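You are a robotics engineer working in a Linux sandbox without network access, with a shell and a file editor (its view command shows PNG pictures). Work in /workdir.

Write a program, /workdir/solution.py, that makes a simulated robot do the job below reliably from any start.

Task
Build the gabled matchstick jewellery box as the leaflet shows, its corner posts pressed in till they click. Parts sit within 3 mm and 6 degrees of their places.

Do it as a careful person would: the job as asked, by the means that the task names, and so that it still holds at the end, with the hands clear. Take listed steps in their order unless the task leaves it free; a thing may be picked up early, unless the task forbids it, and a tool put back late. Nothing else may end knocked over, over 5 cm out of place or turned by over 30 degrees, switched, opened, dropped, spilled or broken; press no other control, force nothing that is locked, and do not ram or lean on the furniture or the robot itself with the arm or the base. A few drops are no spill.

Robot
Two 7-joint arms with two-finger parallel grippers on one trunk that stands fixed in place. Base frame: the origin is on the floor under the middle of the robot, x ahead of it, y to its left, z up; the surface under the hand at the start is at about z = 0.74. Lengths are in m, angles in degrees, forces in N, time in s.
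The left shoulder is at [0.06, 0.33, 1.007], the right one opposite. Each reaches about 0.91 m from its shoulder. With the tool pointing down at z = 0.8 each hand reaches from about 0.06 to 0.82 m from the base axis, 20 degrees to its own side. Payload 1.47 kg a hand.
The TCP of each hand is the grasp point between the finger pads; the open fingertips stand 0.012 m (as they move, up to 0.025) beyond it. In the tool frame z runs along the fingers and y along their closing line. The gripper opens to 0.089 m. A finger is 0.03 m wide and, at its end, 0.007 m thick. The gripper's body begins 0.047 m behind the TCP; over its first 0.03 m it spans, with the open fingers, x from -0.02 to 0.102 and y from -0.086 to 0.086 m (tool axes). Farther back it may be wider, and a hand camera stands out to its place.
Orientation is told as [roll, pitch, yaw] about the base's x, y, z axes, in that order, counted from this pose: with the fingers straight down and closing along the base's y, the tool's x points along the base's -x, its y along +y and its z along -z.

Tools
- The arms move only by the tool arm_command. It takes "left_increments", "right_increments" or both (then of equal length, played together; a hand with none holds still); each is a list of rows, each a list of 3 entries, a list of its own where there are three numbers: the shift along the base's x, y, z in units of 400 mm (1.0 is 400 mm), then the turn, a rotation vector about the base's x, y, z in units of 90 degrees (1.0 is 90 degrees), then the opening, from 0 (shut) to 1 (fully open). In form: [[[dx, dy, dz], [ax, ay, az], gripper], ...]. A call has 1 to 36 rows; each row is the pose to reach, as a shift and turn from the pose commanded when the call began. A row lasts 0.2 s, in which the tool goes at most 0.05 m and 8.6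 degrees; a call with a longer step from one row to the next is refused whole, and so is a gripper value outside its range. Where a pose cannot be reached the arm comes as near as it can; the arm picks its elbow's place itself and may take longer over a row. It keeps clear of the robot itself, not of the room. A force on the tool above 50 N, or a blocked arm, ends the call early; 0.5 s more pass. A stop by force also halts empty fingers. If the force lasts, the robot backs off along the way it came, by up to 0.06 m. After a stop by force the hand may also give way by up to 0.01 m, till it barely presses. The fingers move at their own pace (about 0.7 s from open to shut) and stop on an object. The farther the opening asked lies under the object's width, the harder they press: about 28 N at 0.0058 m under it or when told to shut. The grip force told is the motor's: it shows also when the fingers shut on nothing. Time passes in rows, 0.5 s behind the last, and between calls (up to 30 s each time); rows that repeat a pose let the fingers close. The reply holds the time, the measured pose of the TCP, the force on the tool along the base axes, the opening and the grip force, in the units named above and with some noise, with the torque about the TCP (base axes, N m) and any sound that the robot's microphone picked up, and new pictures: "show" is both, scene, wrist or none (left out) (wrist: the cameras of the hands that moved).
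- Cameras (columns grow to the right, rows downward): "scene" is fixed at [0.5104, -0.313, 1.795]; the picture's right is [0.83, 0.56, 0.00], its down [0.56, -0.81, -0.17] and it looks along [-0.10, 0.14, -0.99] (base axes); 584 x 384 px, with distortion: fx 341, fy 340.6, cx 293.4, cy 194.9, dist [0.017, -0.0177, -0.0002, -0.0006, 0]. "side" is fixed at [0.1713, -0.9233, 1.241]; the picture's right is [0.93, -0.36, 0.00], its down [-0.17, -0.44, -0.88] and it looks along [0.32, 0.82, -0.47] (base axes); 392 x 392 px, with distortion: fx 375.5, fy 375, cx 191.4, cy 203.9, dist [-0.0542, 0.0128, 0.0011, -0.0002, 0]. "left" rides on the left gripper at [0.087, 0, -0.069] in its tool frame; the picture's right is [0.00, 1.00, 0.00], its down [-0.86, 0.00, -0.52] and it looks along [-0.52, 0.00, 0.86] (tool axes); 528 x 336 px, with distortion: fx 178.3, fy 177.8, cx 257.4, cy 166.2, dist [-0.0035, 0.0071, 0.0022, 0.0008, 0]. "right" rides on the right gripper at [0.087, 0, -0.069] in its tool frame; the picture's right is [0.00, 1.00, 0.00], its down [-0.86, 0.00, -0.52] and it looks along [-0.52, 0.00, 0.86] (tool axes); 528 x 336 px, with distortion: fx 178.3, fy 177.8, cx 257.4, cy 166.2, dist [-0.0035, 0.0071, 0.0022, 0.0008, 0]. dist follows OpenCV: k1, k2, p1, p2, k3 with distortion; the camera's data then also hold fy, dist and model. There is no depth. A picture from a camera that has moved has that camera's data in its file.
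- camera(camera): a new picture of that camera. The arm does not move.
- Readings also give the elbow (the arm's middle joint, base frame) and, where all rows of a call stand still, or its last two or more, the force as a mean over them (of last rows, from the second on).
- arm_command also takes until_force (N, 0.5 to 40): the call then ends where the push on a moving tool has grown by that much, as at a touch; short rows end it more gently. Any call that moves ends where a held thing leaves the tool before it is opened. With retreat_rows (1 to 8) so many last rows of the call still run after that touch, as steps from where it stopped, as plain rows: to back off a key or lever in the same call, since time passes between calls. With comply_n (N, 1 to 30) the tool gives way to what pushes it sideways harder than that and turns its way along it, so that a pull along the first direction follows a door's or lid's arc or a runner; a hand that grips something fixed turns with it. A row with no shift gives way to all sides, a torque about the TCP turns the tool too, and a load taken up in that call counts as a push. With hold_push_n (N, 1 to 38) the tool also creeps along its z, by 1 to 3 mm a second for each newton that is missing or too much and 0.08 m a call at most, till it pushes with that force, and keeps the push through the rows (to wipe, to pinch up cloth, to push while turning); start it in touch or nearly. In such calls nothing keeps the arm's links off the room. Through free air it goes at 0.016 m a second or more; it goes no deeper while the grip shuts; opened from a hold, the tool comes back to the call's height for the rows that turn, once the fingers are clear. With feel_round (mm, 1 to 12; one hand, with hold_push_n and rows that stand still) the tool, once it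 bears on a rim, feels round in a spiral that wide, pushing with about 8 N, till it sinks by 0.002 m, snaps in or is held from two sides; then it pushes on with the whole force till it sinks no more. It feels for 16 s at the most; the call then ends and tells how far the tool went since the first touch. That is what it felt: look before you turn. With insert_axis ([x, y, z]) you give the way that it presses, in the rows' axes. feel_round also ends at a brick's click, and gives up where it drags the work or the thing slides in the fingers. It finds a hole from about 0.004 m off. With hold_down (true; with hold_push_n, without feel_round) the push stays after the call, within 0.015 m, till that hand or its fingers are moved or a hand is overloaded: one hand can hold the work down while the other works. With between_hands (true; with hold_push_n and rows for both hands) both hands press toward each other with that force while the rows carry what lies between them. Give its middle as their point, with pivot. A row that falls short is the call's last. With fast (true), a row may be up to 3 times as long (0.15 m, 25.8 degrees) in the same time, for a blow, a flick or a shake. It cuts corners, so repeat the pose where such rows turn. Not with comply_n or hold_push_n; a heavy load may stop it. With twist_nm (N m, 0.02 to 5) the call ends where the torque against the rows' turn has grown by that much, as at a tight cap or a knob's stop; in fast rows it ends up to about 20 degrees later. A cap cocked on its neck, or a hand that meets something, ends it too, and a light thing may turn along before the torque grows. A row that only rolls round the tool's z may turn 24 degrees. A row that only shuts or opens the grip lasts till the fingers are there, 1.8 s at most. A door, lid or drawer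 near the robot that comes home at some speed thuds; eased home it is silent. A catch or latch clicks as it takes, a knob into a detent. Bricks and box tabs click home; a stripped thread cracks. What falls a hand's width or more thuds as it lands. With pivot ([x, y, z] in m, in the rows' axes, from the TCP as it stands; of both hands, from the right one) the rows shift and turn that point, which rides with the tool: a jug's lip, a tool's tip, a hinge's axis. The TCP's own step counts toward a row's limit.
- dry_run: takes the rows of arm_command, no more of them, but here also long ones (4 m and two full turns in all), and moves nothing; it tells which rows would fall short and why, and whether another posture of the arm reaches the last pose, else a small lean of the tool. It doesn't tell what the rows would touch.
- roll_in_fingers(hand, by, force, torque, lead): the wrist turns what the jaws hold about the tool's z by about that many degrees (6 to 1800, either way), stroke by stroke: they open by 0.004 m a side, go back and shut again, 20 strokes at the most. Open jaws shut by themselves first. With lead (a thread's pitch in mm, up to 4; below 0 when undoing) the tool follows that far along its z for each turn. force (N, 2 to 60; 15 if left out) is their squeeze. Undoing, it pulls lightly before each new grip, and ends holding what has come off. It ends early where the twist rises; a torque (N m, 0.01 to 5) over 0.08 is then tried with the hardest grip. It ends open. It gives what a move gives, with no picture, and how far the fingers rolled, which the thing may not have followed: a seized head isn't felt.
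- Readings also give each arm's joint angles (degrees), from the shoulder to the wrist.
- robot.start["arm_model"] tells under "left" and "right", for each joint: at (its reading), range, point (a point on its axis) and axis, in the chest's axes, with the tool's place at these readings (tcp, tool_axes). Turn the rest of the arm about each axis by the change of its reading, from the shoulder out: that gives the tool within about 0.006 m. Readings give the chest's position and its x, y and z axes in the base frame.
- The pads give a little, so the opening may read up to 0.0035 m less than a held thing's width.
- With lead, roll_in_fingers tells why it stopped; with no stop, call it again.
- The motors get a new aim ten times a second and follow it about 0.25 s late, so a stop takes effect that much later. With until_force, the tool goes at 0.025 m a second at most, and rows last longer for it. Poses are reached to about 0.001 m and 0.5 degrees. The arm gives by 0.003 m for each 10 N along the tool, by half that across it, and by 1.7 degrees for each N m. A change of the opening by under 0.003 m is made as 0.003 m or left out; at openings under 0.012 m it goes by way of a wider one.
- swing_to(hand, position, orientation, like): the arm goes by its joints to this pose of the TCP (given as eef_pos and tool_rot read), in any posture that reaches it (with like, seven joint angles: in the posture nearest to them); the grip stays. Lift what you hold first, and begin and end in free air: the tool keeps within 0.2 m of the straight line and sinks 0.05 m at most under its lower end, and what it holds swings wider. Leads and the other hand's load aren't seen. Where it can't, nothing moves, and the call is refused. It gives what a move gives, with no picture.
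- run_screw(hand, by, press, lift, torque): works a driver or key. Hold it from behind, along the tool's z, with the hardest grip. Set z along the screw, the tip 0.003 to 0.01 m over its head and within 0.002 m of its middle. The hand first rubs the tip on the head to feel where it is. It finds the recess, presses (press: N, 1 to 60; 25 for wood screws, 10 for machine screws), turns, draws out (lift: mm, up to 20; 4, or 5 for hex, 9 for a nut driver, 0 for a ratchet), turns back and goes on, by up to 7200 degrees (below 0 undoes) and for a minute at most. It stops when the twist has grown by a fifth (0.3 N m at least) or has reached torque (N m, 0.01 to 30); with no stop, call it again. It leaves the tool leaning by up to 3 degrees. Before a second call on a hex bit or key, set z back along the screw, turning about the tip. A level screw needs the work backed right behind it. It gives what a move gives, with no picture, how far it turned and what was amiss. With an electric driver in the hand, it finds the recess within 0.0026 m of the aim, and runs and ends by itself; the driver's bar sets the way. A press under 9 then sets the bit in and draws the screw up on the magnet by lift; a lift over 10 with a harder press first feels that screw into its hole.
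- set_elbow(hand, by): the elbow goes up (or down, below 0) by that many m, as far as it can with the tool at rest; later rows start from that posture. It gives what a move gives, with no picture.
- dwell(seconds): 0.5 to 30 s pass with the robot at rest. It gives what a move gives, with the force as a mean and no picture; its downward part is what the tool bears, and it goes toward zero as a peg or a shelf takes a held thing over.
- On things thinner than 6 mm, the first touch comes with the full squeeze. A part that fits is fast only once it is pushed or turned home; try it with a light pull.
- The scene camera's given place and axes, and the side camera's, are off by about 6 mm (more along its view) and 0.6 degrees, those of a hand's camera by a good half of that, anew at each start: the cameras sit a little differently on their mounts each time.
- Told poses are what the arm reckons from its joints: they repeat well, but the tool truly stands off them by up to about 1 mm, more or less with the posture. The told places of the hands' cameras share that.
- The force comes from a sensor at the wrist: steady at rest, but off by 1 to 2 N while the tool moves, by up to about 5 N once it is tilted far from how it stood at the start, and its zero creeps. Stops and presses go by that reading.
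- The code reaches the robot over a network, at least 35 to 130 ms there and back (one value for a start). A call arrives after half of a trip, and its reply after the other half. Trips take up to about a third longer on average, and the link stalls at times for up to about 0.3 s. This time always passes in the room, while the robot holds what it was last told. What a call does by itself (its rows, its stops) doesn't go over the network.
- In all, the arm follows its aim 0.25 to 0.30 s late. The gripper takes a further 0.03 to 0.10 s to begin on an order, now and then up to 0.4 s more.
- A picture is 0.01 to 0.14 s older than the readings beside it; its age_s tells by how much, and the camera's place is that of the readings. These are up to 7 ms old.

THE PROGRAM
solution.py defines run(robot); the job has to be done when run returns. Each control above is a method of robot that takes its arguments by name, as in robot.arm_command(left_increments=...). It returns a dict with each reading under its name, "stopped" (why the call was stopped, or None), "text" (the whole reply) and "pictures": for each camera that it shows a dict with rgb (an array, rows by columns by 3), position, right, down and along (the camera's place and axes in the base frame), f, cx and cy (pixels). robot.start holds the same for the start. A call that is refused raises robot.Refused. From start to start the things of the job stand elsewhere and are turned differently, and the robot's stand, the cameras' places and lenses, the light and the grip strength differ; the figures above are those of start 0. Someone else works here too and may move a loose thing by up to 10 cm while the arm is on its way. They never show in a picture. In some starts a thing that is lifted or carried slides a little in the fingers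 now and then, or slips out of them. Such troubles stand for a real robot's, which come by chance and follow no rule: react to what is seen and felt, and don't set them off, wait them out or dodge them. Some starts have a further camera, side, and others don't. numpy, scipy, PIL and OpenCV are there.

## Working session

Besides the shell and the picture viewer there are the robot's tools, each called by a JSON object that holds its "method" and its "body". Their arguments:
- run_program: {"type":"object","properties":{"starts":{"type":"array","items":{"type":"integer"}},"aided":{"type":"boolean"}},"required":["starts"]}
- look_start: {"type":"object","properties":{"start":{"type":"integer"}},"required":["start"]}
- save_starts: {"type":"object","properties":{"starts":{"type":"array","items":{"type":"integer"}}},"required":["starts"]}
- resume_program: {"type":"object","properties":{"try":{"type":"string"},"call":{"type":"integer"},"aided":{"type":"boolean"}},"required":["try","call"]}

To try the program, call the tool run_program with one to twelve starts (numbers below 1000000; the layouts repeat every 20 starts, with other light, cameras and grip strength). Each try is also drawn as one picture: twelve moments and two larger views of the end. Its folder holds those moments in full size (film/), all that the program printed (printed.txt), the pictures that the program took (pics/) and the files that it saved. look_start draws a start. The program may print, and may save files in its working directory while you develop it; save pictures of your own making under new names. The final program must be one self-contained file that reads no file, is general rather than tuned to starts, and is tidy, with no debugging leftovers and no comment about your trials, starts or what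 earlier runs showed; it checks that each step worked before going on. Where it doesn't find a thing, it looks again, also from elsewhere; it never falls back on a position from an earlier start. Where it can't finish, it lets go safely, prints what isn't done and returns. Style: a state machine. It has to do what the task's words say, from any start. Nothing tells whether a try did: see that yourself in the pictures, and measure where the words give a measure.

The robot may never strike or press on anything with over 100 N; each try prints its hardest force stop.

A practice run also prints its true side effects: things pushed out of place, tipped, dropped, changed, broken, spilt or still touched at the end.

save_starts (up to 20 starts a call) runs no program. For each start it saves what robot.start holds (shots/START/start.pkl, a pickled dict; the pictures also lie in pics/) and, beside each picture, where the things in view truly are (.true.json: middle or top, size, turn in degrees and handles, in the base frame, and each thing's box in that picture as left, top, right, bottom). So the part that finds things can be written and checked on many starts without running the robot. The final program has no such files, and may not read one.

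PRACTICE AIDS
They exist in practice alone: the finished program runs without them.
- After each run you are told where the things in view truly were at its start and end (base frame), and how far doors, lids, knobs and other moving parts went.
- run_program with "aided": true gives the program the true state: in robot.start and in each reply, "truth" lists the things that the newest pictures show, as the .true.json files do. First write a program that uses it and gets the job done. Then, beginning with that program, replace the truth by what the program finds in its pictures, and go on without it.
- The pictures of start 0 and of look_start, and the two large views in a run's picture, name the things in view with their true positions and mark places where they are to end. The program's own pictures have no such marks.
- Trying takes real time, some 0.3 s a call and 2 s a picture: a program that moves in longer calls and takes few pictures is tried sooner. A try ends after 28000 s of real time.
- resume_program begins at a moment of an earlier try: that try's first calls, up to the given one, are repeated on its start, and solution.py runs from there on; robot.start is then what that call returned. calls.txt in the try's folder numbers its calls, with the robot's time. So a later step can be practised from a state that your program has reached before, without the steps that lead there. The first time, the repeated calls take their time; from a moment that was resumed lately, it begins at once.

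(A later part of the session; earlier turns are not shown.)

```bash
cd /workdir && ls && wc -l src/* dev/*.py
```

```text
__pycache__
build.sh
dev
pics
runs
shots
solution.py
src
start0
v
    10 src/00_head.py
   147 src/10_geometry.py
    57 src/15_shape.py
   164 src/20_parts.py
   229 src/30_vision.py
   209 src/35_finding.py
   215 src/40_arm.py
    70 src/45_space.py
   143 src/47_grasp.py
   253 src/50_world.py
   246 src/60_builder.py
    50 dev/15_shape_new.py
    30 dev/calib5.py
    23 dev/cam.py
    53 dev/core.py
    49 dev/dimfit.py
    29 dev/exp1.py
    11 dev/exp2.py
    47 dev/exp3.py
    46 dev/exp4.py
    34 dev/exp5.py
    46 dev/exp6.py
    19 dev/exp7.py
    11 dev/exp8.py
    29 dev/kin.py
    47 dev/lib0.py
    58 dev/models.py
    14 dev/mont.py
     1 dev/only_posts.py
    38 dev/plantest.py
    45 dev/surv.py
    14 dev/t1.py
    85 dev/trace.py
    13 dev/util.py
     9 dev/v5.py
  2544 total
```

```bash
cd /workdir && cat src/00_head.py src/10_geometry.py src/15_shape.py src/20_parts.py
```

```text
import functools
import itertools

import cv2
import numpy as np
from scipy import ndimage
from scipy.spatial import ConvexHull
from scipy.spatial.transform import Rotation


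# --------------------------------------------------------------------------
# Poses and solids. Lengths are in mm, angles in degrees, poses are 4 x 4.
# --------------------------------------------------------------------------

EX, EY, EZ = np.eye(3)


def unit(v):
    return v / (np.linalg.norm(v, axis=-1, keepdims=True) + 1e-12)


def turn(vector):
    """Rotation matrix of a rotation vector in degrees."""
    return cv2.Rodrigues(np.radians(np.asarray(vector, float)))[0]


def turn_of(rotation):
    """Rotation vector in degrees of a rotation matrix."""
    return Rotation.from_matrix(rotation).as_rotvec(degrees=True)


def pose(position=(0, 0, 0), rotation=np.eye(3)):
    result = np.eye(4)
    result[:3, :3] = rotation
    result[:3, 3] = position
    return result


def placed(x=0.0, y=0.0, z=0.0, yaw=0.0):
    return pose((x, y, z), turn(EZ * yaw))


def inverse(frame):
    return pose(-frame[:3, :3].T @ frame[:3, 3], frame[:3, :3].T)


def carry(frame, points):
    return np.asarray(points, float) @ frame[:3, :3].T + frame[:3, 3]


def carry_all(frames, points):
    """The same points carried by each of many poses."""
    return points @ frames[:, :3, :3].transpose(0, 2, 1) + frames[:, None, :3, 3]


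def raised(frame, height):
    return placed(z=height) @ frame


def twist(step):
    """Pose of a small step: three shifts and a rotation vector."""
    return pose(step[:3], turn(step[3:]))


def step_of(frame):
    return np.r_[frame[:3, 3], turn_of(frame[:3, :3])]


def gap(one, other):
    """Distance and angle between two poses."""
    step = step_of(inverse(one) @ other)
    return np.linalg.norm(step[:3]), np.linalg.norm(step[3:])


class Solid:
    """Convex solid between two polygons with the same number of corners."""

    def __init__(self, first, second, paint):
        first, second = np.array(first, float), np.array(second, float)
        count = len(first)
        self.paint = paint
        self.corners = np.vstack([first, second])
        self.middle = self.corners.mean(0)
        self.radius = np.linalg.norm(self.corners - self.middle, axis=1).max()
        ring = np.arange(count)
        after = np.roll(ring, -1)
        self.faces = [ring, ring + count] + [np.array([a, b, b + count, a + count]) for a, b in zip(ring, after)]
        self.edges = np.vstack([np.c_[ring, after], np.c_[ring, after] + count, np.c_[ring, ring + count]])
        self.edge_faces = np.vstack([np.c_[ring * 0, ring + 2], np.c_[ring * 0 + 1, ring + 2],
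                                     np.c_[np.roll(ring, 1) + 2, ring + 2]])
        normals = []
        for face in self.faces:
            loop = self.corners[face]
            normal = unit(np.cross(loop, np.roll(loop, -1, 0)).sum(0))
            normals.append(normal * np.sign(normal @ (loop.mean(0) - self.middle)))
        self.normals = np.array(normals)
        self.offsets = np.array([n @ self.corners[f[0]] for n, f in zip(self.normals, self.faces)])

    def moved(self, frame):
        corners = carry(frame, self.corners)
        return Solid(*np.split(corners, 2), self.paint)

    def holds(self, points, margin=0.0):
        return (points @ self.normals.T - self.offsets).max(-1) <= margin

    def skin(self, spacing):
        """Points spread over the surface."""
        def between(one, other):
            count = int(np.ceil(np.linalg.norm(other - one, axis=-1).max() / spacing))
            return np.linspace(one, other, count + 1)

        first, second = np.split(self.corners, 2)
        rims = np.vstack([between(np.array([first[k - 1], second[k - 1]]), np.array([first[k], second[k]]))[1:]
                          for k in range(len(first))])
        sheets = [between(rims[:, 0], rims[:, 1])] + [between(rim, rim * 0 + rim.mean(0))[1:, ::2]
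                                                      for rim in (rims[:, 0], rims[:, 1])]
        return np.vstack([sheet.reshape(-1, 3) for sheet in sheets])

    def tops(self, frame, xs, ys):
        """Heights of the solid over a grid, once it is carried by the frame; -inf beside it."""
        normals = self.normals @ frame[:3, :3].T
        offsets = self.offsets + normals @ frame[:3, 3]
        upward = np.where(np.abs(normals[:, 2]) < 1e-4, 1e-4, normals[:, 2])
        levels = np.array([(d - n[0] * xs[:, None] - n[1] * ys) / u for n, d, u in zip(normals, offsets, upward)])
        top = levels[upward > 0].min(0)
        return np.where(top >= levels[upward < 0].max(0), top, -np.inf)


def prism(outline, axis, span, paint):
    """Outline in the two other axes, drawn out along one axis."""
    return Solid(*[np.insert(np.array(outline, float), axis, end, 1) for end in span], paint)


def box(xs, ys, zs, paint):
    """Box from three spans; a single number is a span about zero."""
    xs, ys, zs = [(-s, s) if np.isscalar(s) else s for s in (xs, ys, zs)]
    return prism([(xs[0], ys[0]), (xs[1], ys[0]), (xs[1], ys[1]), (xs[0], ys[1])], 2, zs, paint)


def cone(radii, zs, paint, at=(0, 0), sides=16):
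    angles = np.arange(sides) * 2 * np.pi / sides
    rings = [np.c_[at[0] + r * np.cos(angles), at[1] + r * np.sin(angles), np.full(sides, z)]
             for r, z in zip(radii, zs)]
    return Solid(*rings, paint)


def repeated(solids, *yaws):
    """The solids, and copies of them turned about z."""
    return solids + [s.moved(placed(yaw=yaw)) for yaw in yaws for s in solids]


def mirrored(solids, axis):
    flip = np.eye(4)
    flip[axis, axis] = -1
    return solids + [s.moved(flip) for s in solids]




class Shape:
    """A rigid thing made of convex solids, and of lines printed on it."""

    def __init__(self, solids, lines=(), spacing=4.0):
        self.solids = solids
        self.spacing = spacing
        self.corners = np.vstack([s.corners for s in solids])
        self.starts = np.cumsum([0] + [len(s.corners) for s in solids[:-1]])
        lines = np.array(lines, float).reshape(-1, 2, 3)
        self.edge_ends = np.vstack([s.corners[s.edges] for s in solids] + [lines])
        self.edge_normals = np.vstack([s.normals[s.edge_faces] for s in solids] + [np.tile(EZ, (len(lines), 2, 1))])
        self.edge_offsets = np.einsum("efk,ek->ef", self.edge_normals, self.edge_ends[:, 0])
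        self.edge_line = np.arange(len(self.edge_ends)) >= len(self.edge_ends) - len(lines)
        self.edge_smooth = (np.prod(self.edge_normals, 1).sum(1) > 0.8) & ~self.edge_line
        self.low, self.high = self.corners.min(0), self.corners.max(0)
        self.middle = (self.low + self.high) / 2

    def skin(self):
        return np.vstack([s.skin(7) for s in self.solids])

    def core(self):
        points = np.vstack([s.middle + 0.8 * (s.skin(5) - s.middle) for s in self.solids])
        return points[np.random.default_rng(0).permutation(len(points))[:300]]

    def holds(self, points, margin=0.0):
        """Which points lie in the thing or within the margin of it."""
        result = np.all((points > self.low - margin) & (points < self.high + margin), -1)
        result[result] = np.any([s.holds(points[result], margin) for s in self.solids], 0)
        return result


class Body:
    """A shape at a pose."""

    def __init__(self, shape, frame):
        self.shape, self.pose = shape, frame

    @property
    def middle(self):
        return carry(self.pose, self.shape.middle)

    @property
    def corners(self):
        return carry(self.pose, self.shape.corners)


# Paints, with their colours on faces that look up and on upright faces.
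NOTHING, HAND, TABLE, GREEN, WOOD, BEECH, RED, BLUE, VELVET, WALNUT, DARK = range(11)
LIT = np.array([(90, 90, 90), (20, 20, 20), (215, 212, 208), (42, 100, 72), (225, 190, 135), (205, 150, 100),
                (160, 40, 30), (28, 55, 140), (125, 35, 45), (120, 78, 58), (45, 30, 15)], float)
SHADED = np.array([(90, 90, 90), (20, 20, 20), (150, 148, 145), (20, 55, 38), (125, 92, 50), (115, 70, 35),
                   (100, 22, 18), (15, 28, 85), (70, 15, 22), (48, 26, 14), (45, 30, 15)], float)
GRID_LINE = np.array([30, 45, 40], np.float32)


# --------------------------------------------------------------------------
# The kit. Each part is drawn as it sits in the box, with y along the box.
# --------------------------------------------------------------------------

class Kind(Shape):
    """A sort of part.

    likes:   rotation vectors that, about its middle, leave it the same
    rests:   rotation vectors that lay it as it can lie, the usual way first
    pinches: where the fingers can take it: closing axis, the solid they press on, a point to aim at
    stroke:  how far it goes straight down into its seat
    """

    def __init__(self, name, solids, likes=(), rests=(), pinches=(), stroke=0.0, rack=None):
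        super().__init__(solids, spacing=3.0)
        self.name, self.pinches, self.stroke, self.rack = name, pinches, stroke, rack
        self.likes = np.array([pose(self.middle - turn(v) @ self.middle, turn(v)) for v in [(0, 0, 0), *likes]])
        self.rests = [turn(v) for v in [(0, 0, 0), *rests]]


class Part(Body):
    def __init__(self, kind, frame):
        super().__init__(kind, frame)
        self.kind = kind
        self.vague = False

    @property
    def flat(self):
        """Whether it lies level, the usual way up."""
        return (self.pose @ self.kind.likes)[:, 2, 2].max() > 0.998


def rack(length, slot, width, height):
    return Shape(repeated([box(length + 5, (slot, width), (0, height), BEECH),
                           box((length + 0.7, length + 5), slot, (0, height), BEECH)], 180))


def base_kind():
    body = (-16, 0)
    ends = [box(58.7, (85.2, 96.1), body, WOOD), box(37.3, (74.8, 85.2), body, WOOD),
            box(25.5, (64.6, 74.8), body, WOOD), box(25.5, (22.4, 29.3), body, WOOD),
            box(60.3, (96.1, 97.7), (-3.5, -0.4), RED), box(60.3, (96.1, 97.7), (-16, -3.5), WOOD),
            box(58.7, (74.8, 85.2), (-16, -9.5), DARK), box(36.4, (98.3, 110.3), (-16, -7), BEECH)]
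    sides = [box((25.5, 58.7), 74.8, body, WOOD), *mirrored([box((47.7, 58.7), (74.8, 85.2), body, WOOD)], 1),
             box((58.7, 60.3), 96.1, (-3.5, -0.4), RED), box((58.7, 60.3), 96.1, (-16, -3.5), WOOD),
             box((60.7, 72.6), 58.8, (-16, -7), BEECH)]
    return Kind("base", repeated(ends + sides, 180) + [box(25.5, 64.6, (-16, -9.5), WOOD)], likes=[EZ * 180])


def post_kind():
    corner = (3.25, 8.9)
    solids = repeated([box(corner, corner, (0, 72), WOOD), box(corner, corner, (72, 74.6), RED)], 90, 180, 270)
    solids += [box(5, 5, (0, 73.4), WALNUT), box(5, 5, (73.4, 74.4), BEECH), box(4.85, 4.85, (-7.8, 0), BEECH),
               Solid(*[[(s, s, z), (-s, s, z), (-s, -s, z), (s, -s, z)] for s, z in ((4.85, -7.8), (3.7, -9))], BEECH)]
    return Kind("post", solids, likes=[EZ * 90, EZ * 180, EZ * 270], rests=[EX * 90],
                pinches=[(0, box(9, 9, (0, 72), WOOD), (0, 0, 52))], stroke=9,
                rack=Shape([box(14.3, 26, (-10, 0), BEECH)]))


def wall_kind(name, length):
    solids = [box(length, 2.5, zs, paint) for zs, paint in (((0, 2.9), RED), ((2.9, 71.7), WOOD), ((71.7, 74.6), RED))]
    return Kind(name, solids, likes=[EZ * 180, EX * 180, EY * 180], rests=[EX * 90],
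                pinches=[(1, box(length, 2.5, (3, 72), WOOD), (x * length, 0, 58)) for x in (0, 0.3, 0.6)], stroke=75,
                rack=rack(length, 3.2, 9.3, 11.7))


def dish_kind():
    solids = [box(22.7, 14.7, (0, 1), WOOD), box(22.7, 14.7, (1, 8.2), BLUE)]
    for zs, paint in (((0, 20.6), WOOD), ((20.6, 23.5), BLUE)):
        solids += repeated([box((22.7, 24.9), 16.9, zs, paint), box(22.7, (14.7, 16.9), zs, paint)], 180)
    body = box(25, 17, (0, 23), WOOD)
    return Kind("dish", solids, likes=[EZ * 180], rests=[EX * 90, EY * 90, EX * 180],
                pinches=[(0, body, (0, 0, 16)), (1, body, (0, 0, 16))], stroke=9.5)


def cushion_kind():
    body = box(25, 22, (0, 19.8), WALNUT)
    return Kind("cushion", [body, box(22.5, 19.5, (19.8, 22.4), VELVET)], likes=[EZ * 180],
                rests=[EX * 90, EY * 90, EX * 180], pinches=[(0, body, (0, 0, 16)), (1, body, (0, 0, 16))], stroke=9.5)


def lid_kind():
    handle = box(7, 27.5, (5, 32.7), BEECH)
    halves = [box((64, 65.7), 98.3, (0, 10), WOOD), box((65.7, 67.9), 98.3, (0, 8), WOOD),
              box((65.7, 67.9), 98.3, (8, 10.9), RED),
              box(30, (64.8, 68.7), (5, 12.5), BEECH), box(30, (79.1, 83), (5, 12.5), BEECH)]
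    return Kind("lid", [box(64, 98.3, (0, 5), WOOD), box(39.2, 70.2, (-4, 0), WOOD), handle] + repeated(halves, 180),
                likes=[EZ * 180], pinches=[(0, handle, (0, 0, 20))], stroke=4)


def gable_kind():
    fan = (1.9, 4.6)
    backing = [(-56.2, 0), (56.2, 0), (56.2, 2.8), (0, 42.3), (-56.2, 2.8)]
    solids = [prism([(-63.4, 0), (63.4, 0), (63.4, 6.5), (0, 50.8), (-63.4, 6.5)], 1, fan, WOOD),
              prism(backing, 1, (-4.6, 1.9), WOOD),
              *mirrored([prism([(63.4, 6.5), (63.4, 9), (0, 53.3), (0, 50.8)], 1, fan, RED)], 0)]
    return Kind("gable", solids, rests=[EX * 90, EX * -90],
                pinches=[(1, prism(backing, 1, (-4.7, 4.7), WOOD), (0, 0, 28))], stroke=7.5,
                rack=rack(63.4, 5.2, 11.3, 8.9))


def roof_kind():
    dormer = prism([(18.6, 4.9), (6.7, 21.5), (-19.5, 4.9)], 1, (-11.9, 11.9), WOOD)
    solids = [box(32.8, 74.3, (0, 4.9), WOOD), dormer, box((4.2, 7.7), 11.9, (20, 22.2), RED),
              *mirrored([box((32.8, 36.1), 74.3, (0, 4.9), RED)], 0)]
    return Kind("roof panel", solids, pinches=[(1, dormer, (3, 0, 12))], stroke=9)


def ridge_kind():
    def wing(inner, outer, paint):
        outline = [(inner, 0), (outer, 0), (outer, 3.4), (inner, 3.4)]
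        return prism([(x, 9.55 - 0.7 * x + rise) for x, rise in outline], 1, (-73.6, 73.6), paint)

    fin = box(3.5, 73.6, (8.8, 24.7), WOOD)
    halves = [wing(1.5, 9.8, WOOD), wing(9.8, 11.8, RED), cone((2.5, 2.5), (24.7, 34.7), BEECH, (0, 58))]
    return Kind("ridge", [fin] + repeated(halves, 180), likes=[EZ * 180], rests=[EY * 107],
                pinches=[(0, fin, (0, 0, 19))], stroke=6)


def finial_kind():
    outline = [(7.9, 0), (7.9, 10.6), (5.7, 14.3), (6.1, 16.9), (1, 23)]
    solids = [cone(*zip(*pair), RED) for pair in zip(outline, outline[1:])]
    return Kind("finial", solids, likes=[EZ * yaw for yaw in range(15, 360, 15)], rests=[EX * 90],
                pinches=[(1, box(2, 7.8, (1, 10.6), RED), (0, 0, 7)), (2, box(2, 2, (0, 23), RED), (0, 0, 11.5))],
                stroke=10)


BASE, POST, DISH, CUSHION, LID = base_kind(), post_kind(), dish_kind(), cushion_kind(), lid_kind()
LONG_WALL, END_WALL = wall_kind("long wall", 74.4), wall_kind("end wall", 36.9)
GABLE, ROOF, RIDGE, FINIAL = gable_kind(), roof_kind(), ridge_kind(), finial_kind()


class Seat:
    """The place of a part on the part that carries it."""

    def __init__(self, kind, carrier, place):
        self.kind, self.carrier, self.place = kind, carrier, place


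def pair(kind, carrier, place):
    return [Seat(kind, carrier, placed(yaw=yaw) @ place) for yaw in (0, 180)]


LEAFLET = (pair(POST, BASE, placed(42.5, 80)) + pair(POST, BASE, placed(42.5, -80)),
           pair(DISH, BASE, placed(0, 47, -9.5)) + [Seat(CUSHION, BASE, placed(0, 0, -9.5))],
           pair(LONG_WALL, BASE, placed(42.5, 0, 0, 90)),
           pair(END_WALL, BASE, placed(0, 80)),
           [Seat(LID, BASE, placed(z=75))],
           pair(GABLE, LID, placed(0, 73.9, 5)),
           pair(ROOF, LID, pose((30.5, 0, 25.9), turn(EY * 35))),
           [Seat(RIDGE, LID, placed(z=43.4))],
           pair(FINIAL, RIDGE, placed(0, 58, 24.7)))

TABLE_HEIGHT, BOARD_HEIGHT = 740.0, 751.0
PLAIN_BOARD = Shape([box(160, 410, (-1, 0), GREEN), box(160, 410, (-11, -1), WOOD)], spacing=8.0)
BOARD = Shape(PLAIN_BOARD.solids, [[(x, -400, 0), (x, 400, 0)] for x in range(-150, 151, 20)]
              + [[(-150, y, 0), (150, y, 0)] for y in range(-400, 401, 20)], spacing=8.0)
TABLE_TOP = Shape([box((-200, 600), 620, (-40, -11), TABLE)])
LEAFLET_SPACE = Shape([prism([(190, 0), (190, 20), (330, 260), (480, 260), (480, 0)], 1, (-400, 400), NOTHING)])
UNSEEN_SPACE = Shape([box(220, 480, (0, 100), NOTHING)])
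```

```bash
cd /workdir && cat src/30_vision.py src/35_finding.py
```

```text
# --------------------------------------------------------------------------
# Pictures: drawing the models, matching their edges, fitting poses.
# --------------------------------------------------------------------------

CONTRAST = np.array([[1.0, -1.0, 0.0], [0.3, 0.3, -0.6], [0.15, 0.15, 0.15]], np.float32)
PROFILE = np.arange(-11, 12) * 0.5
WINDOW = slice(4, 18)


class View:
    """A picture with its camera. Pixel places are those of an ideal pinhole, from the axis."""

    def __init__(self, picture, mount=np.eye(4)):
        axes = np.column_stack([picture[k] for k in ("right", "down", "along")])
        self.told = pose(np.array(picture["position"]) * 1000, Rotation.from_matrix(axes).as_matrix())
        self.pose = self.told @ mount
        self.rgb = np.asarray(picture["rgb"], np.float32)
        self.f = float(picture["f"])
        self.scale = np.array([self.f, picture.get("fy", self.f)])
        self.centre = np.array([picture["cx"], picture["cy"]], float)
        self.dist = np.array(picture.get("dist", np.zeros(5)), float)
        self.hands = []

    @property
    def eye(self):
        return self.pose[:3, 3]

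    def project(self, points):
        local = (points - self.eye) @ self.pose[:3, :3]
        depth = local[..., 2]
        return self.f * local[..., :2] / np.maximum(depth, 1.0)[..., None], depth

    def rays(self, places):
        return np.concatenate([places / self.f, np.ones_like(places[..., :1])], -1) @ self.pose[:3, :3].T

    def pixels(self, places):
        x, y = places[..., 0] / self.f, places[..., 1] / self.f
        k1, k2, p1, p2, k3 = self.dist
        r2 = np.minimum(x * x + y * y, 4.0)
        radial = 1 + r2 * (k1 + r2 * (k2 + r2 * k3))
        bent = np.stack([x * radial + 2 * p1 * x * y + p2 * (r2 + 2 * x * x),
                         y * radial + p1 * (r2 + 2 * y * y) + 2 * p2 * x * y], -1)
        return bent * self.scale + self.centre

    def inside(self, places, margin=0.0):
        pixels = self.pixels(places)
        return np.all((pixels > margin) & (pixels < np.array(self.rgb.shape[1::-1]) - 1 - margin), -1)

    def colours(self, places):
        """Colours at a two-dimensional array of places."""
        return cv2.remap(self.rgb, self.pixels(places).astype(np.float32), None, cv2.INTER_CUBIC,
                         borderMode=cv2.BORDER_REPLICATE)


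def draw(view, places, bodies):
    """What the models put at these places: colour, depth, index of the body and paint."""
    flat = places.reshape(-1, 2)
    rays = view.rays(flat)
    depth = np.full(len(flat), np.inf)
    owner = np.full(len(flat), -1)
    paint = np.full(len(flat), NOTHING)
    upward = np.zeros(len(flat))
    order = np.argsort(flat[:, 0])
    columns = flat[order, 0]
    for index, body in enumerate(bodies):
        rotation = body.pose[:3, :3]
        eye = (view.eye - body.pose[:3, 3]) @ rotation
        shape = body.shape
        spots, depths = view.project(carry(body.pose, shape.corners))
        lows, highs = np.minimum.reduceat(spots, shape.starts), np.maximum.reduceat(spots, shape.starts)
        cut = np.minimum.reduceat(depths, shape.starts) < 1
        lows[cut], highs[cut] = -np.inf, np.inf
        begins, ends = np.searchsorted(columns, lows[:, 0]), np.searchsorted(columns, highs[:, 0])
        for k in np.flatnonzero((ends > begins) & (np.maximum.reduceat(depths, shape.starts) > 1)):
            chosen = order[begins[k]:ends[k]]
            rows = flat[chosen, 1]
            chosen = chosen[(rows >= lows[k, 1]) & (rows <= highs[k, 1])]
            if not len(chosen):
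                continue
            solid = shape.solids[k]
            normals = solid.normals @ rotation.T
            slope = normals @ rays[chosen].T
            meet = (solid.offsets - solid.normals @ eye)[:, None] / np.where(slope == 0, 1e-12, slope)
            entries = np.where(slope < 0, meet, -np.inf)
            entry = entries.max(0)
            hit = (entry < np.where(slope < 0, np.inf, meet).min(0)) & (entry > 0) & (entry < depth[chosen])
            chosen = chosen[hit]
            depth[chosen], owner[chosen], paint[chosen] = entry[hit], index, solid.paint
            upward[chosen] = normals[entries[:, hit].argmax(0), 2]
    light = np.clip(upward, 0, 1)[:, None]
    colour = (light * LIT[paint] + (1 - light) * SHADED[paint]).astype(np.float32)
    size = places.shape[:-1]
    return colour.reshape(size + (3,)), depth.reshape(size), owner.reshape(size), paint.reshape(size)


def edge_samples(view, body, spacing):
    """Points along the edges of a body that face the camera, about evenly spread in the picture."""
    shape = body.shape
    eye = carry(inverse(body.pose), view.eye)
    facing = shape.edge_normals @ eye > shape.edge_offsets
    usable = np.where(shape.edge_smooth, facing[:, 0] != facing[:, 1], facing.any(1))
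    ends = carry(body.pose, shape.edge_ends)
    middles = carry(body.pose, shape.edge_ends.mean(1))
    lengths = np.linalg.norm(ends[:, 1] - ends[:, 0], axis=1)
    pitch = spacing * np.maximum(np.linalg.norm(middles - view.eye, axis=1), 60) / view.f
    counts = np.maximum(np.round(lengths / pitch), 1).astype(int) * usable
    edge = np.repeat(np.arange(len(counts)), counts)
    share = (np.arange(len(edge)) - np.repeat(np.cumsum(counts) - counts, counts) + 0.5) / counts[edge]
    along = ends[edge, 1] - ends[edge, 0]
    points = ends[edge, 0] + share[:, None] * along
    places, depth = view.project(points)
    tangent = view.project(points + unit(along) * 0.1)[0] - places
    keep = (depth > 15) & view.inside(places, 6) & (np.linalg.norm(tangent, axis=1) * depth / view.f > 0.025)
    return edge[keep], share[keep], points[keep], places[keep], depth[keep], unit(tangent[keep])


def match_edges(view, body, bodies, reach, spacing):
    """Finds the body's edges in the picture, up to `reach` pixels from where they are expected."""
    edge, share, points, places, depth, tangent = edge_samples(view, body, spacing)
    keep = draw(view, places, bodies)[1] > depth - 0.7
    edge, share, points, places, tangent = [a[keep] for a in (edge, share, points, places, tangent)]
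    if not len(edge):
        return None
    normal = tangent[:, ::-1] * (1, -1)
    colour, _, owner, paint = draw(view, places[:, None] + (PROFILE[:, None] + 0.25) * normal[:, None], bodies)
    line = body.shape.edge_line[edge]
    colour[line, 10:12] += GRID_LINE
    expected = cv2.GaussianBlur(colour, (9, 1), 2.0, borderType=cv2.BORDER_REPLICATE) @ CONTRAST.T
    expected = np.diff(expected, axis=1)[:, WINDOW] * np.hanning(16)[1:-1, None] ** 0.5
    strength = np.linalg.norm(expected, axis=(1, 2))
    own_step = np.linalg.norm((colour[:, 11] - colour[:, 10]) @ CONTRAST.T, axis=1)
    keep = np.where(line, (paint == GREEN).all(1), own_step > 14) & ~np.isin(paint[:, WINDOW], (HAND, NOTHING)).any(1)
    keep &= (owner[:, 10:12] == bodies.index(body)).any(1)
    edge, share, points, places, tangent, normal, expected, strength, line = [
        a[keep] for a in (edge, share, points, places, tangent, normal, expected, strength, line)]
    if not len(edge):
        return None
    half = int(reach * 2)
    across = (np.arange(-7 - half, 8 + half)[:, None] * 0.5 + 0.25) * normal[:, None]
    seen = np.mean([view.colours(places[:, None] + across + t * tangent[:, None]) for t in (-1.3, 0, 1.3)], 0)
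    slopes = np.lib.stride_tricks.sliding_window_view(np.diff(seen @ CONTRAST.T, axis=1), 14, axis=1)
    response = np.einsum("nsck,nkc->ns", slopes, expected) / strength[:, None]
    energy = np.sqrt(np.einsum("nsck,k->ns", slopes ** 2, np.hanning(16)[1:-1]))
    likeness = response / np.hypot(energy, np.where(line, 0.5, 0.15 * strength + 1.0)[:, None])
    peak = (response[:, 1:-1] >= response[:, :-2]) & (response[:, 1:-1] > response[:, 2:])
    nearness = 1 - 0.15 * (np.arange(1 - half, half) / half) ** 2
    merit = np.where(peak, likeness[:, 1:-1] * nearness, -1)
    rows, best = np.arange(len(edge)), merit.argmax(1) + 1
    before, top, after = [response[rows, best + k] for k in (-1, 0, 1)]
    shift = (best - half + 0.5 * (before - after) / np.minimum(before - 2 * top + after, -1e-6)) * 0.5
    weight = np.clip((merit.max(1) - 0.5) / 0.35, 0, 1)
    shift[weight == 0] = 0
    return dict(view=view, body=body, edge=edge, share=share, points=carry(inverse(body.pose), points),
                normal=normal, target=np.sum(places * normal, 1) + shift, weight=weight)


def misfit(match):
    """Distances in pixels between the model's edges and those found, and their slopes by a world shift."""
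    view = match["view"]
    points = carry(match["body"].pose, match["points"])
    places, depth = view.project(points)
    along = np.sum(places * match["normal"], 1)
    slope = np.c_[view.f * match["normal"], -along] / depth[:, None] @ view.pose[:3, :3].T
    return along - match["target"], slope, points


class Unknown:
    """A rigid move of some bodies or views, in the axes of a frame, with its expected spread."""

    def __init__(self, movers, spread, frame=None):
        self.movers = movers
        self.frames = [m.pose.copy() if frame is None else frame.copy() for m in movers]
        self.spread = np.array(spread, float)
        self.step = np.zeros(6)
        self.error = self.spread.copy()

    def slopes(self, match, slope, points):
        result = np.zeros((len(points), 6))
        for mover, frame in zip(self.movers, self.frames):
            if mover is match["body"] or mover is match["view"]:
                moment = np.cross(points - carry(frame, self.step[:3]), slope) * np.pi / 180
                result += np.c_[slope @ frame[:3, :3], moment @ frame[:3, :3]] * (1 if mover is match["body"] else -1)
        return result

    def advance(self, change):
        before = twist(self.step)
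        self.step = np.r_[self.step[:3] + change[:3], turn_of(turn(change[3:]) @ before[:3, :3])]
        for mover, frame in zip(self.movers, self.frames):
            mover.pose = frame @ twist(self.step) @ inverse(before) @ inverse(frame) @ mover.pose


def adjust(matches, unknowns, scale):
    """Moves the unknowns till the matched edges fit; `scale` is the misfit in pixels that counts as stray."""
    for tolerance in scale * np.array([2.0, 1.4, 1.0, 1.0]):
        spread = np.concatenate([u.spread for u in unknowns])
        normal = np.diag(spread ** -2.0)
        pull = np.concatenate([u.step for u in unknowns]) / spread ** 2
        for match in matches:
            residual, slope, points = misfit(match)
            jacobian = np.hstack([u.slopes(match, slope, points) for u in unknowns])
            crowd = np.bincount(match["edge"])[match["edge"]]
            weight = match["weight"] / (1 + (residual / tolerance) ** 2) ** 2 / (0.4 ** 2 + crowd * 0.12 ** 2)
            normal += jacobian.T @ (jacobian * weight[:, None])
            pull += jacobian.T @ (residual * weight)
        covariance = np.linalg.inv(normal)
        for unknown, change, error in zip(unknowns, np.split(-covariance @ pull, len(unknowns)),
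                                          np.split(np.sqrt(np.diag(covariance)), len(unknowns))):
            unknown.advance(change)
            unknown.error = error


def fit(views, targets, bodies, unknowns, reaches, settled=()):
    """Fits the unknowns to the edges of the targets and to matches made before; returns the last matches."""
    matches = []
    for reach in reaches:
        matches = [match_edges(view, body, bodies + view.hands, reach, body.shape.spacing)
                   for view in views for body in targets]
        matches = [m for m in matches if m is not None]
        adjust(matches + list(settled), unknowns, 0.3 * reach)
    return matches


def support(matches, body):
    """The share and the number of the body's edge samples that lie on edges in the pictures."""
    good = [(m["weight"] > 0.3) & (np.abs(misfit(m)[0]) < 0.9) for m in matches if m["body"] is body]
    good = np.concatenate(good) if good else np.zeros(0, bool)
    return good.sum() / max(len(good), 1), int(good.sum())


# --------------------------------------------------------------------------
# Finding parts: several pictures vote on what fills each small cube of space.
# --------------------------------------------------------------------------

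WOODEN, REDDISH, BLUISH, BARE = range(4)
TINT = np.full(len(LIT), WOODEN)
TINT[[RED, VELVET]], TINT[BLUE], TINT[[NOTHING, TABLE, GREEN]] = REDDISH, BLUISH, BARE
FLAT, FREE = np.array([3, 3, 0.1, 0.05, 0.05, 6]), np.array([3, 3, 3, 6, 6, 6])


def tints(rgb):
    """How much each pixel looks like wood, red, blue, or the bare mat or table."""
    def ramp(value, low, high):
        return np.clip((value - low) / (high - low), 0, 1)

    r, g, b = np.moveaxis(rgb, -1, 0)
    warm = ramp((r - b) / (r + b + 10), 0.1, 0.18) * ramp(r - g, -6, 4)
    red = warm * ramp((r - 2 * g + b) / (r + 20), 0.08, 0.35)
    blue = ramp((b - np.maximum(r, g)) / (b + 15), 0.1, 0.3)
    return np.stack([warm - red, red, blue, (1 - np.maximum(warm, blue)) * ramp(g, 12, 24)], -1)


class Stance:
    """A way for a kind of part to lie, with points that tell it: on its marks, its wood, inside it and around it."""

    def __init__(self, kind, rest):
        def some(points, count):
            return points[random.permutation(len(points))[:count]] @ rest

        self.kind, self.rest = kind, rest
        self.racked = bool(kind.rack and rest[2, 2] > 0.99)
        self.period = max(360 / np.sum(kind.likes[:, :3, :3] @ rest[2] @ rest[2] > 0.99), 180 * self.racked)
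        solids = kind.solids + (kind.rack.solids if self.racked else [])
        corners = np.vstack([s.corners for s in solids]) @ rest.T
        low, high = corners.min(0), corners.max(0)
        self.foot, self.radius = low[2], np.linalg.norm(high[:2] - low[:2]) / 2
        xs, ys = [np.arange(low[k], high[k], 0.7) for k in (0, 1)]
        tops = np.array([s.tops(pose(rotation=rest), xs, ys) for s in solids])
        surface = np.dstack([*np.meshgrid(xs, ys, indexing="ij"), tops.max(0) - 0.7])
        tint = np.where(np.isfinite(surface[..., 2]), TINT[[s.paint for s in solids]][tops.argmax(0)], BARE)
        mark = BLUISH if (tint == BLUISH).any() else REDDISH
        random = np.random.default_rng(0)
        cloud = random.uniform(np.r_[low[:2] - 9, low[2] + 2], np.r_[high[:2] + 9, high[2] + 2], (8000, 3))
        outside = np.min([(cloud @ rest @ s.normals.T - s.offsets).max(1) for s in solids], 0)
        hull = ConvexHull(kind.corners).equations
        around = (outside > 4) & (outside < 9) & ((cloud @ rest @ hull[:, :3].T + hull[:, 3]).max(1) > 3)
        self.probes = [(mark, some(surface[tint == mark], 50)), (WOODEN, some(surface[tint == WOODEN], 40)),
                       (BARE, some(cloud[outside < 0], 60)), (BARE, some(cloud[around], 70))]

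    def score(self, mean):
        """How well the part is borne out, from 0 to 1, given the mean of a tint over some of its points."""
        mark, wood, inside, around = [mean(tint, points) if len(points) else 0.6 for tint, points in self.probes]
        return (0.3 + 0.7 * np.sqrt(mark)) * (0.4 + 0.6 * wood) * (1 - inside) ** 2 * (0.2 + 0.8 * around)


stance_of = functools.cache(lambda kind, index: Stance(kind, kind.rests[index]))


class Volume:
    """A block of cubes; each has its mean tints over the views, and how bare it looks in the barest."""

    CELL = 2.0

    def __init__(self, views, low, high):
        self.low = np.array(low, float)
        self.size = np.ceil((high - self.low) / self.CELL).astype(int)
        sums = np.zeros((self.size[2], self.size[1], self.size[0], 4), np.float32)
        bare = np.zeros(sums.shape[:-1], np.float32)
        for view in views:
            places = np.stack(np.meshgrid(*[np.arange(n) for n in view.rgb.shape[1::-1]]), -1) - view.centre
            hands = cv2.dilate((draw(view, places[::4, ::4], view.hands)[2] >= 0).astype(np.uint8), np.ones((3, 3)))
            clear = view.inside(places) & (np.kron(hands, np.ones((4, 4)))[:len(places), :places.shape[1]] == 0)
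            tint = tints(view.colours(places))
            weight = clear * np.maximum(-unit(view.rays(places))[..., 2] - 0.4, 0)
            votes = (np.dstack([tint[..., :BARE], np.ones_like(weight)]) * weight[..., None]).astype(np.float32)
            barest = cv2.erode((tint[..., BARE] * (weight > 0)).astype(np.float32), np.ones((3, 3)))
            lens = np.array([[view.f, 0, view.centre[0]], [0, view.f, view.centre[1]], [0, 0, 1]]) @ view.pose[:3, :3].T
            for k in range(self.size[2]):
                layer = lens @ np.column_stack([EX * self.CELL, EY * self.CELL,
                                                self.low + EZ * k * self.CELL - view.eye])
                warp = dict(M=layer, dsize=tuple(self.size[:2]), flags=cv2.INTER_LINEAR | cv2.WARP_INVERSE_MAP)
                sums[k] += cv2.warpPerspective(votes, **warp)
                np.maximum(bare[k], cv2.warpPerspective(barest, **warp), out=bare[k])
        bare[sums[..., BARE] == 0] = 1
        sums /= np.maximum(sums[..., BARE:], 0.4)
        sums[..., BARE] = bare
        self.cubes = np.ascontiguousarray(np.moveaxis(sums, -1, 0))

    def at(self, tint, points):
        index = np.clip(((points - self.low) / self.CELL + 0.5).astype(np.int32), 0, self.size - 1)
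        return self.cubes[tint][index[..., 2], index[..., 1], index[..., 0]]

    def claim(self, body):
        """Takes a known body out of the vote."""
        first = np.clip((body.corners.min(0) - 6 - self.low) // self.CELL, 0, self.size).astype(int)
        last = np.clip((body.corners.max(0) + 8 - self.low) // self.CELL, 0, self.size).astype(int)
        index = np.mgrid[first[0]:last[0], first[1]:last[1], first[2]:last[2]].reshape(3, -1).T
        x, y, z = index[body.shape.holds(carry(inverse(body.pose), self.low + index * self.CELL), 2.5)].T
        self.cubes[:BARE, z, y, x] = 0
        self.cubes[BARE, z, y, x] = np.maximum(self.cubes[BARE, z, y, x], 0.7)

    def guesses(self, stance, levels, count):
        """The best poses of a part that lies flat on one of these levels, by trying every place and turn."""
        @functools.cache
        def layer(tint, k):
            sheet = self.cubes[tint, np.clip(k, 0, self.size[2] - 1)]
            sheet = sheet if tint == BARE else cv2.dilate(sheet, np.ones((3, 3)))
            return np.pad(sheet[::2, ::2], rim, constant_values=tint == BARE)

        def mean(tint, points):
            offsets = np.round(((points - middle) @ rotation.T + EZ * (height - self.low[2])) / self.CELL / (2, 2, 1))
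            total = np.zeros((rows, columns), np.float32)
            for x, y, z in offsets.astype(int) + (rim, rim, 0):
                total += layer(tint, z)[y:y + rows, x:x + columns]
            return total / len(points)

        middle = stance.kind.middle
        rim = int(stance.radius / self.CELL / 2) + 8
        columns, rows = (self.size[:2] + 1) // 2
        peaks = []
        for level, yaw in itertools.product(levels, np.arange(0, stance.period, min(250 / stance.radius, 20))):
            rotation, height = turn(EZ * yaw) @ stance.rest, level - stance.foot + stance.rest[2] @ middle
            scores = stance.score(mean)
            for y, x in np.argwhere((scores == cv2.dilate(scores, np.ones((5, 5)))) & (scores > 0.08)):
                centre = np.r_[self.low[:2] + np.array([x, y]) * 2 * self.CELL, height]
                peaks.append((scores[y, x], Part(stance.kind, pose(centre - rotation @ middle, rotation))))
        chosen = []
        for _, part in sorted(peaks, key=lambda peak: -peak[0])[:600]:
            if len(chosen) < count and not any(same(part, other, 12, 25) for other in chosen):
                chosen.append(part)
        return chosen

    def improve(self, stance, frame, freedom):
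        """Climbs from a guess by random steps; returns the score and the pose."""
        random = np.random.default_rng(0)
        middle = stance.kind.middle
        scale = (freedom > 1) * np.repeat([1, 60 / stance.radius], 3)
        for size in np.repeat([3.0, 2.0, 1.2, 0.7], 3):
            steps = random.normal(size=(100, 6)) * size * scale * (random.random((100, 6)) < 0.6)
            steps[0] = 0
            poses = np.tile(np.eye(4), (len(steps), 1, 1))
            poses[:, :3, :3] = Rotation.from_rotvec(steps[:, 3:], degrees=True).as_matrix() @ frame[:3, :3]
            poses[:, :3, 3] = carry(frame, middle) + steps[:, :3] - poses[:, :3, :3] @ middle
            sunk = np.maximum(TABLE_HEIGHT - carry_all(poses, stance.kind.corners)[..., 2].min(1), 0)
            scores = stance.score(lambda tint, points: self.at(tint, carry_all(poses, points)).mean(1)) - 0.03 * sunk
            frame = poses[scores.argmax()]
        return scores.max(), frame


def astray(part, frame):
    """Distance and angle between a part and a pose, whichever of its like sides it shows."""
    cosine = (np.einsum("kab,ab->k", (part.pose @ part.kind.likes)[:, :3, :3], frame[:3, :3]).max() - 1) / 2
    return np.linalg.norm(part.middle - carry(frame, part.kind.middle)), np.degrees(np.arccos(min(cosine, 1)))


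def same(part, other, distance, angle):
    return all(np.array(astray(part, other.pose)) < (distance, angle))


def overlap(part, other):
    """Whether a good share of the part would lie inside the other body."""
    return other.shape.holds(carry(inverse(other.pose) @ part.pose, part.shape.core)).mean() > 0.15


def confirm(views, bodies, scene, spread, reaches):
    """Fits some bodies, as one, to their edges in the views; returns the share of the first one's edges found."""
    middle = bodies[0].middle
    nearest = sorted(views, key=lambda view: np.linalg.norm(view.eye - middle))[:5]
    others = [body for body in scene if body not in bodies]
    matches = fit(nearest, bodies, others + bodies, [Unknown(bodies, spread, pose(middle))], reaches)
    share, count = support(matches, bodies[0])
    return share * min(count / 20, 1)


def gain(views, part, scene):
    """How much better the colours in the views are explained with the part than without it."""
    points = carry(part.pose, part.shape.core)
    gains = []
    for view in views:
        places, depth = view.project(points)
        places = places[(depth > 0) & view.inside(places)]
        if len(places):
            _, _, owner, paint = draw(view, places, [part] + scene + view.hands)
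            before = draw(view, places, scene)[3]
            seen, rows = tints(view.colours(places[None])[0]), np.flatnonzero(owner == 0)
            gains += list(seen[rows, TINT[paint[rows]]] - seen[rows, TINT[before[rows]]])
    return np.sum(gains) / max(len(gains), 1)


def find(kind, count, volume, views, scene, levels, rests):
    """Up to `count` parts of a kind that are not yet in the scene, each followed by its rack if it has one."""
    tried = []
    for stance in [stance_of(kind, index) for index in rests]:
        guesses = volume.guesses(stance, [BOARD_HEIGHT] if stance.racked else levels, 2 * count + 3)
        for guess, freedom in itertools.product(guesses, [FLAT] if stance.racked else [FLAT, FREE]):
            score, frame = volume.improve(stance, guess.pose, freedom)
            bodies = [Part(kind, frame)] + [Body(kind.rack, frame) for _ in range(stance.racked)]
            if score > 0.1 and not any(same(bodies[0], other[0], 2, 5) for _, other in tried):
                share = confirm(views, bodies, scene, freedom, (4, 3, 2, 1.5))
                better = gain(views, bodies[0], scene)
                merit = (share - 0.06 * (freedom is FREE)) * (0.3 + better)
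                if share > 0.5 and merit > 0.2:
                    tried.append((merit, bodies))
                TRACE(kind, score, share, better, bodies[0])
    found = []
    for _, bodies in sorted(tried, key=lambda entry: -entry[0]):
        if len(found) < count and not any(overlap(bodies[0], other) for other in scene + sum(found, [])):
            found.append(bodies)
    return found
```

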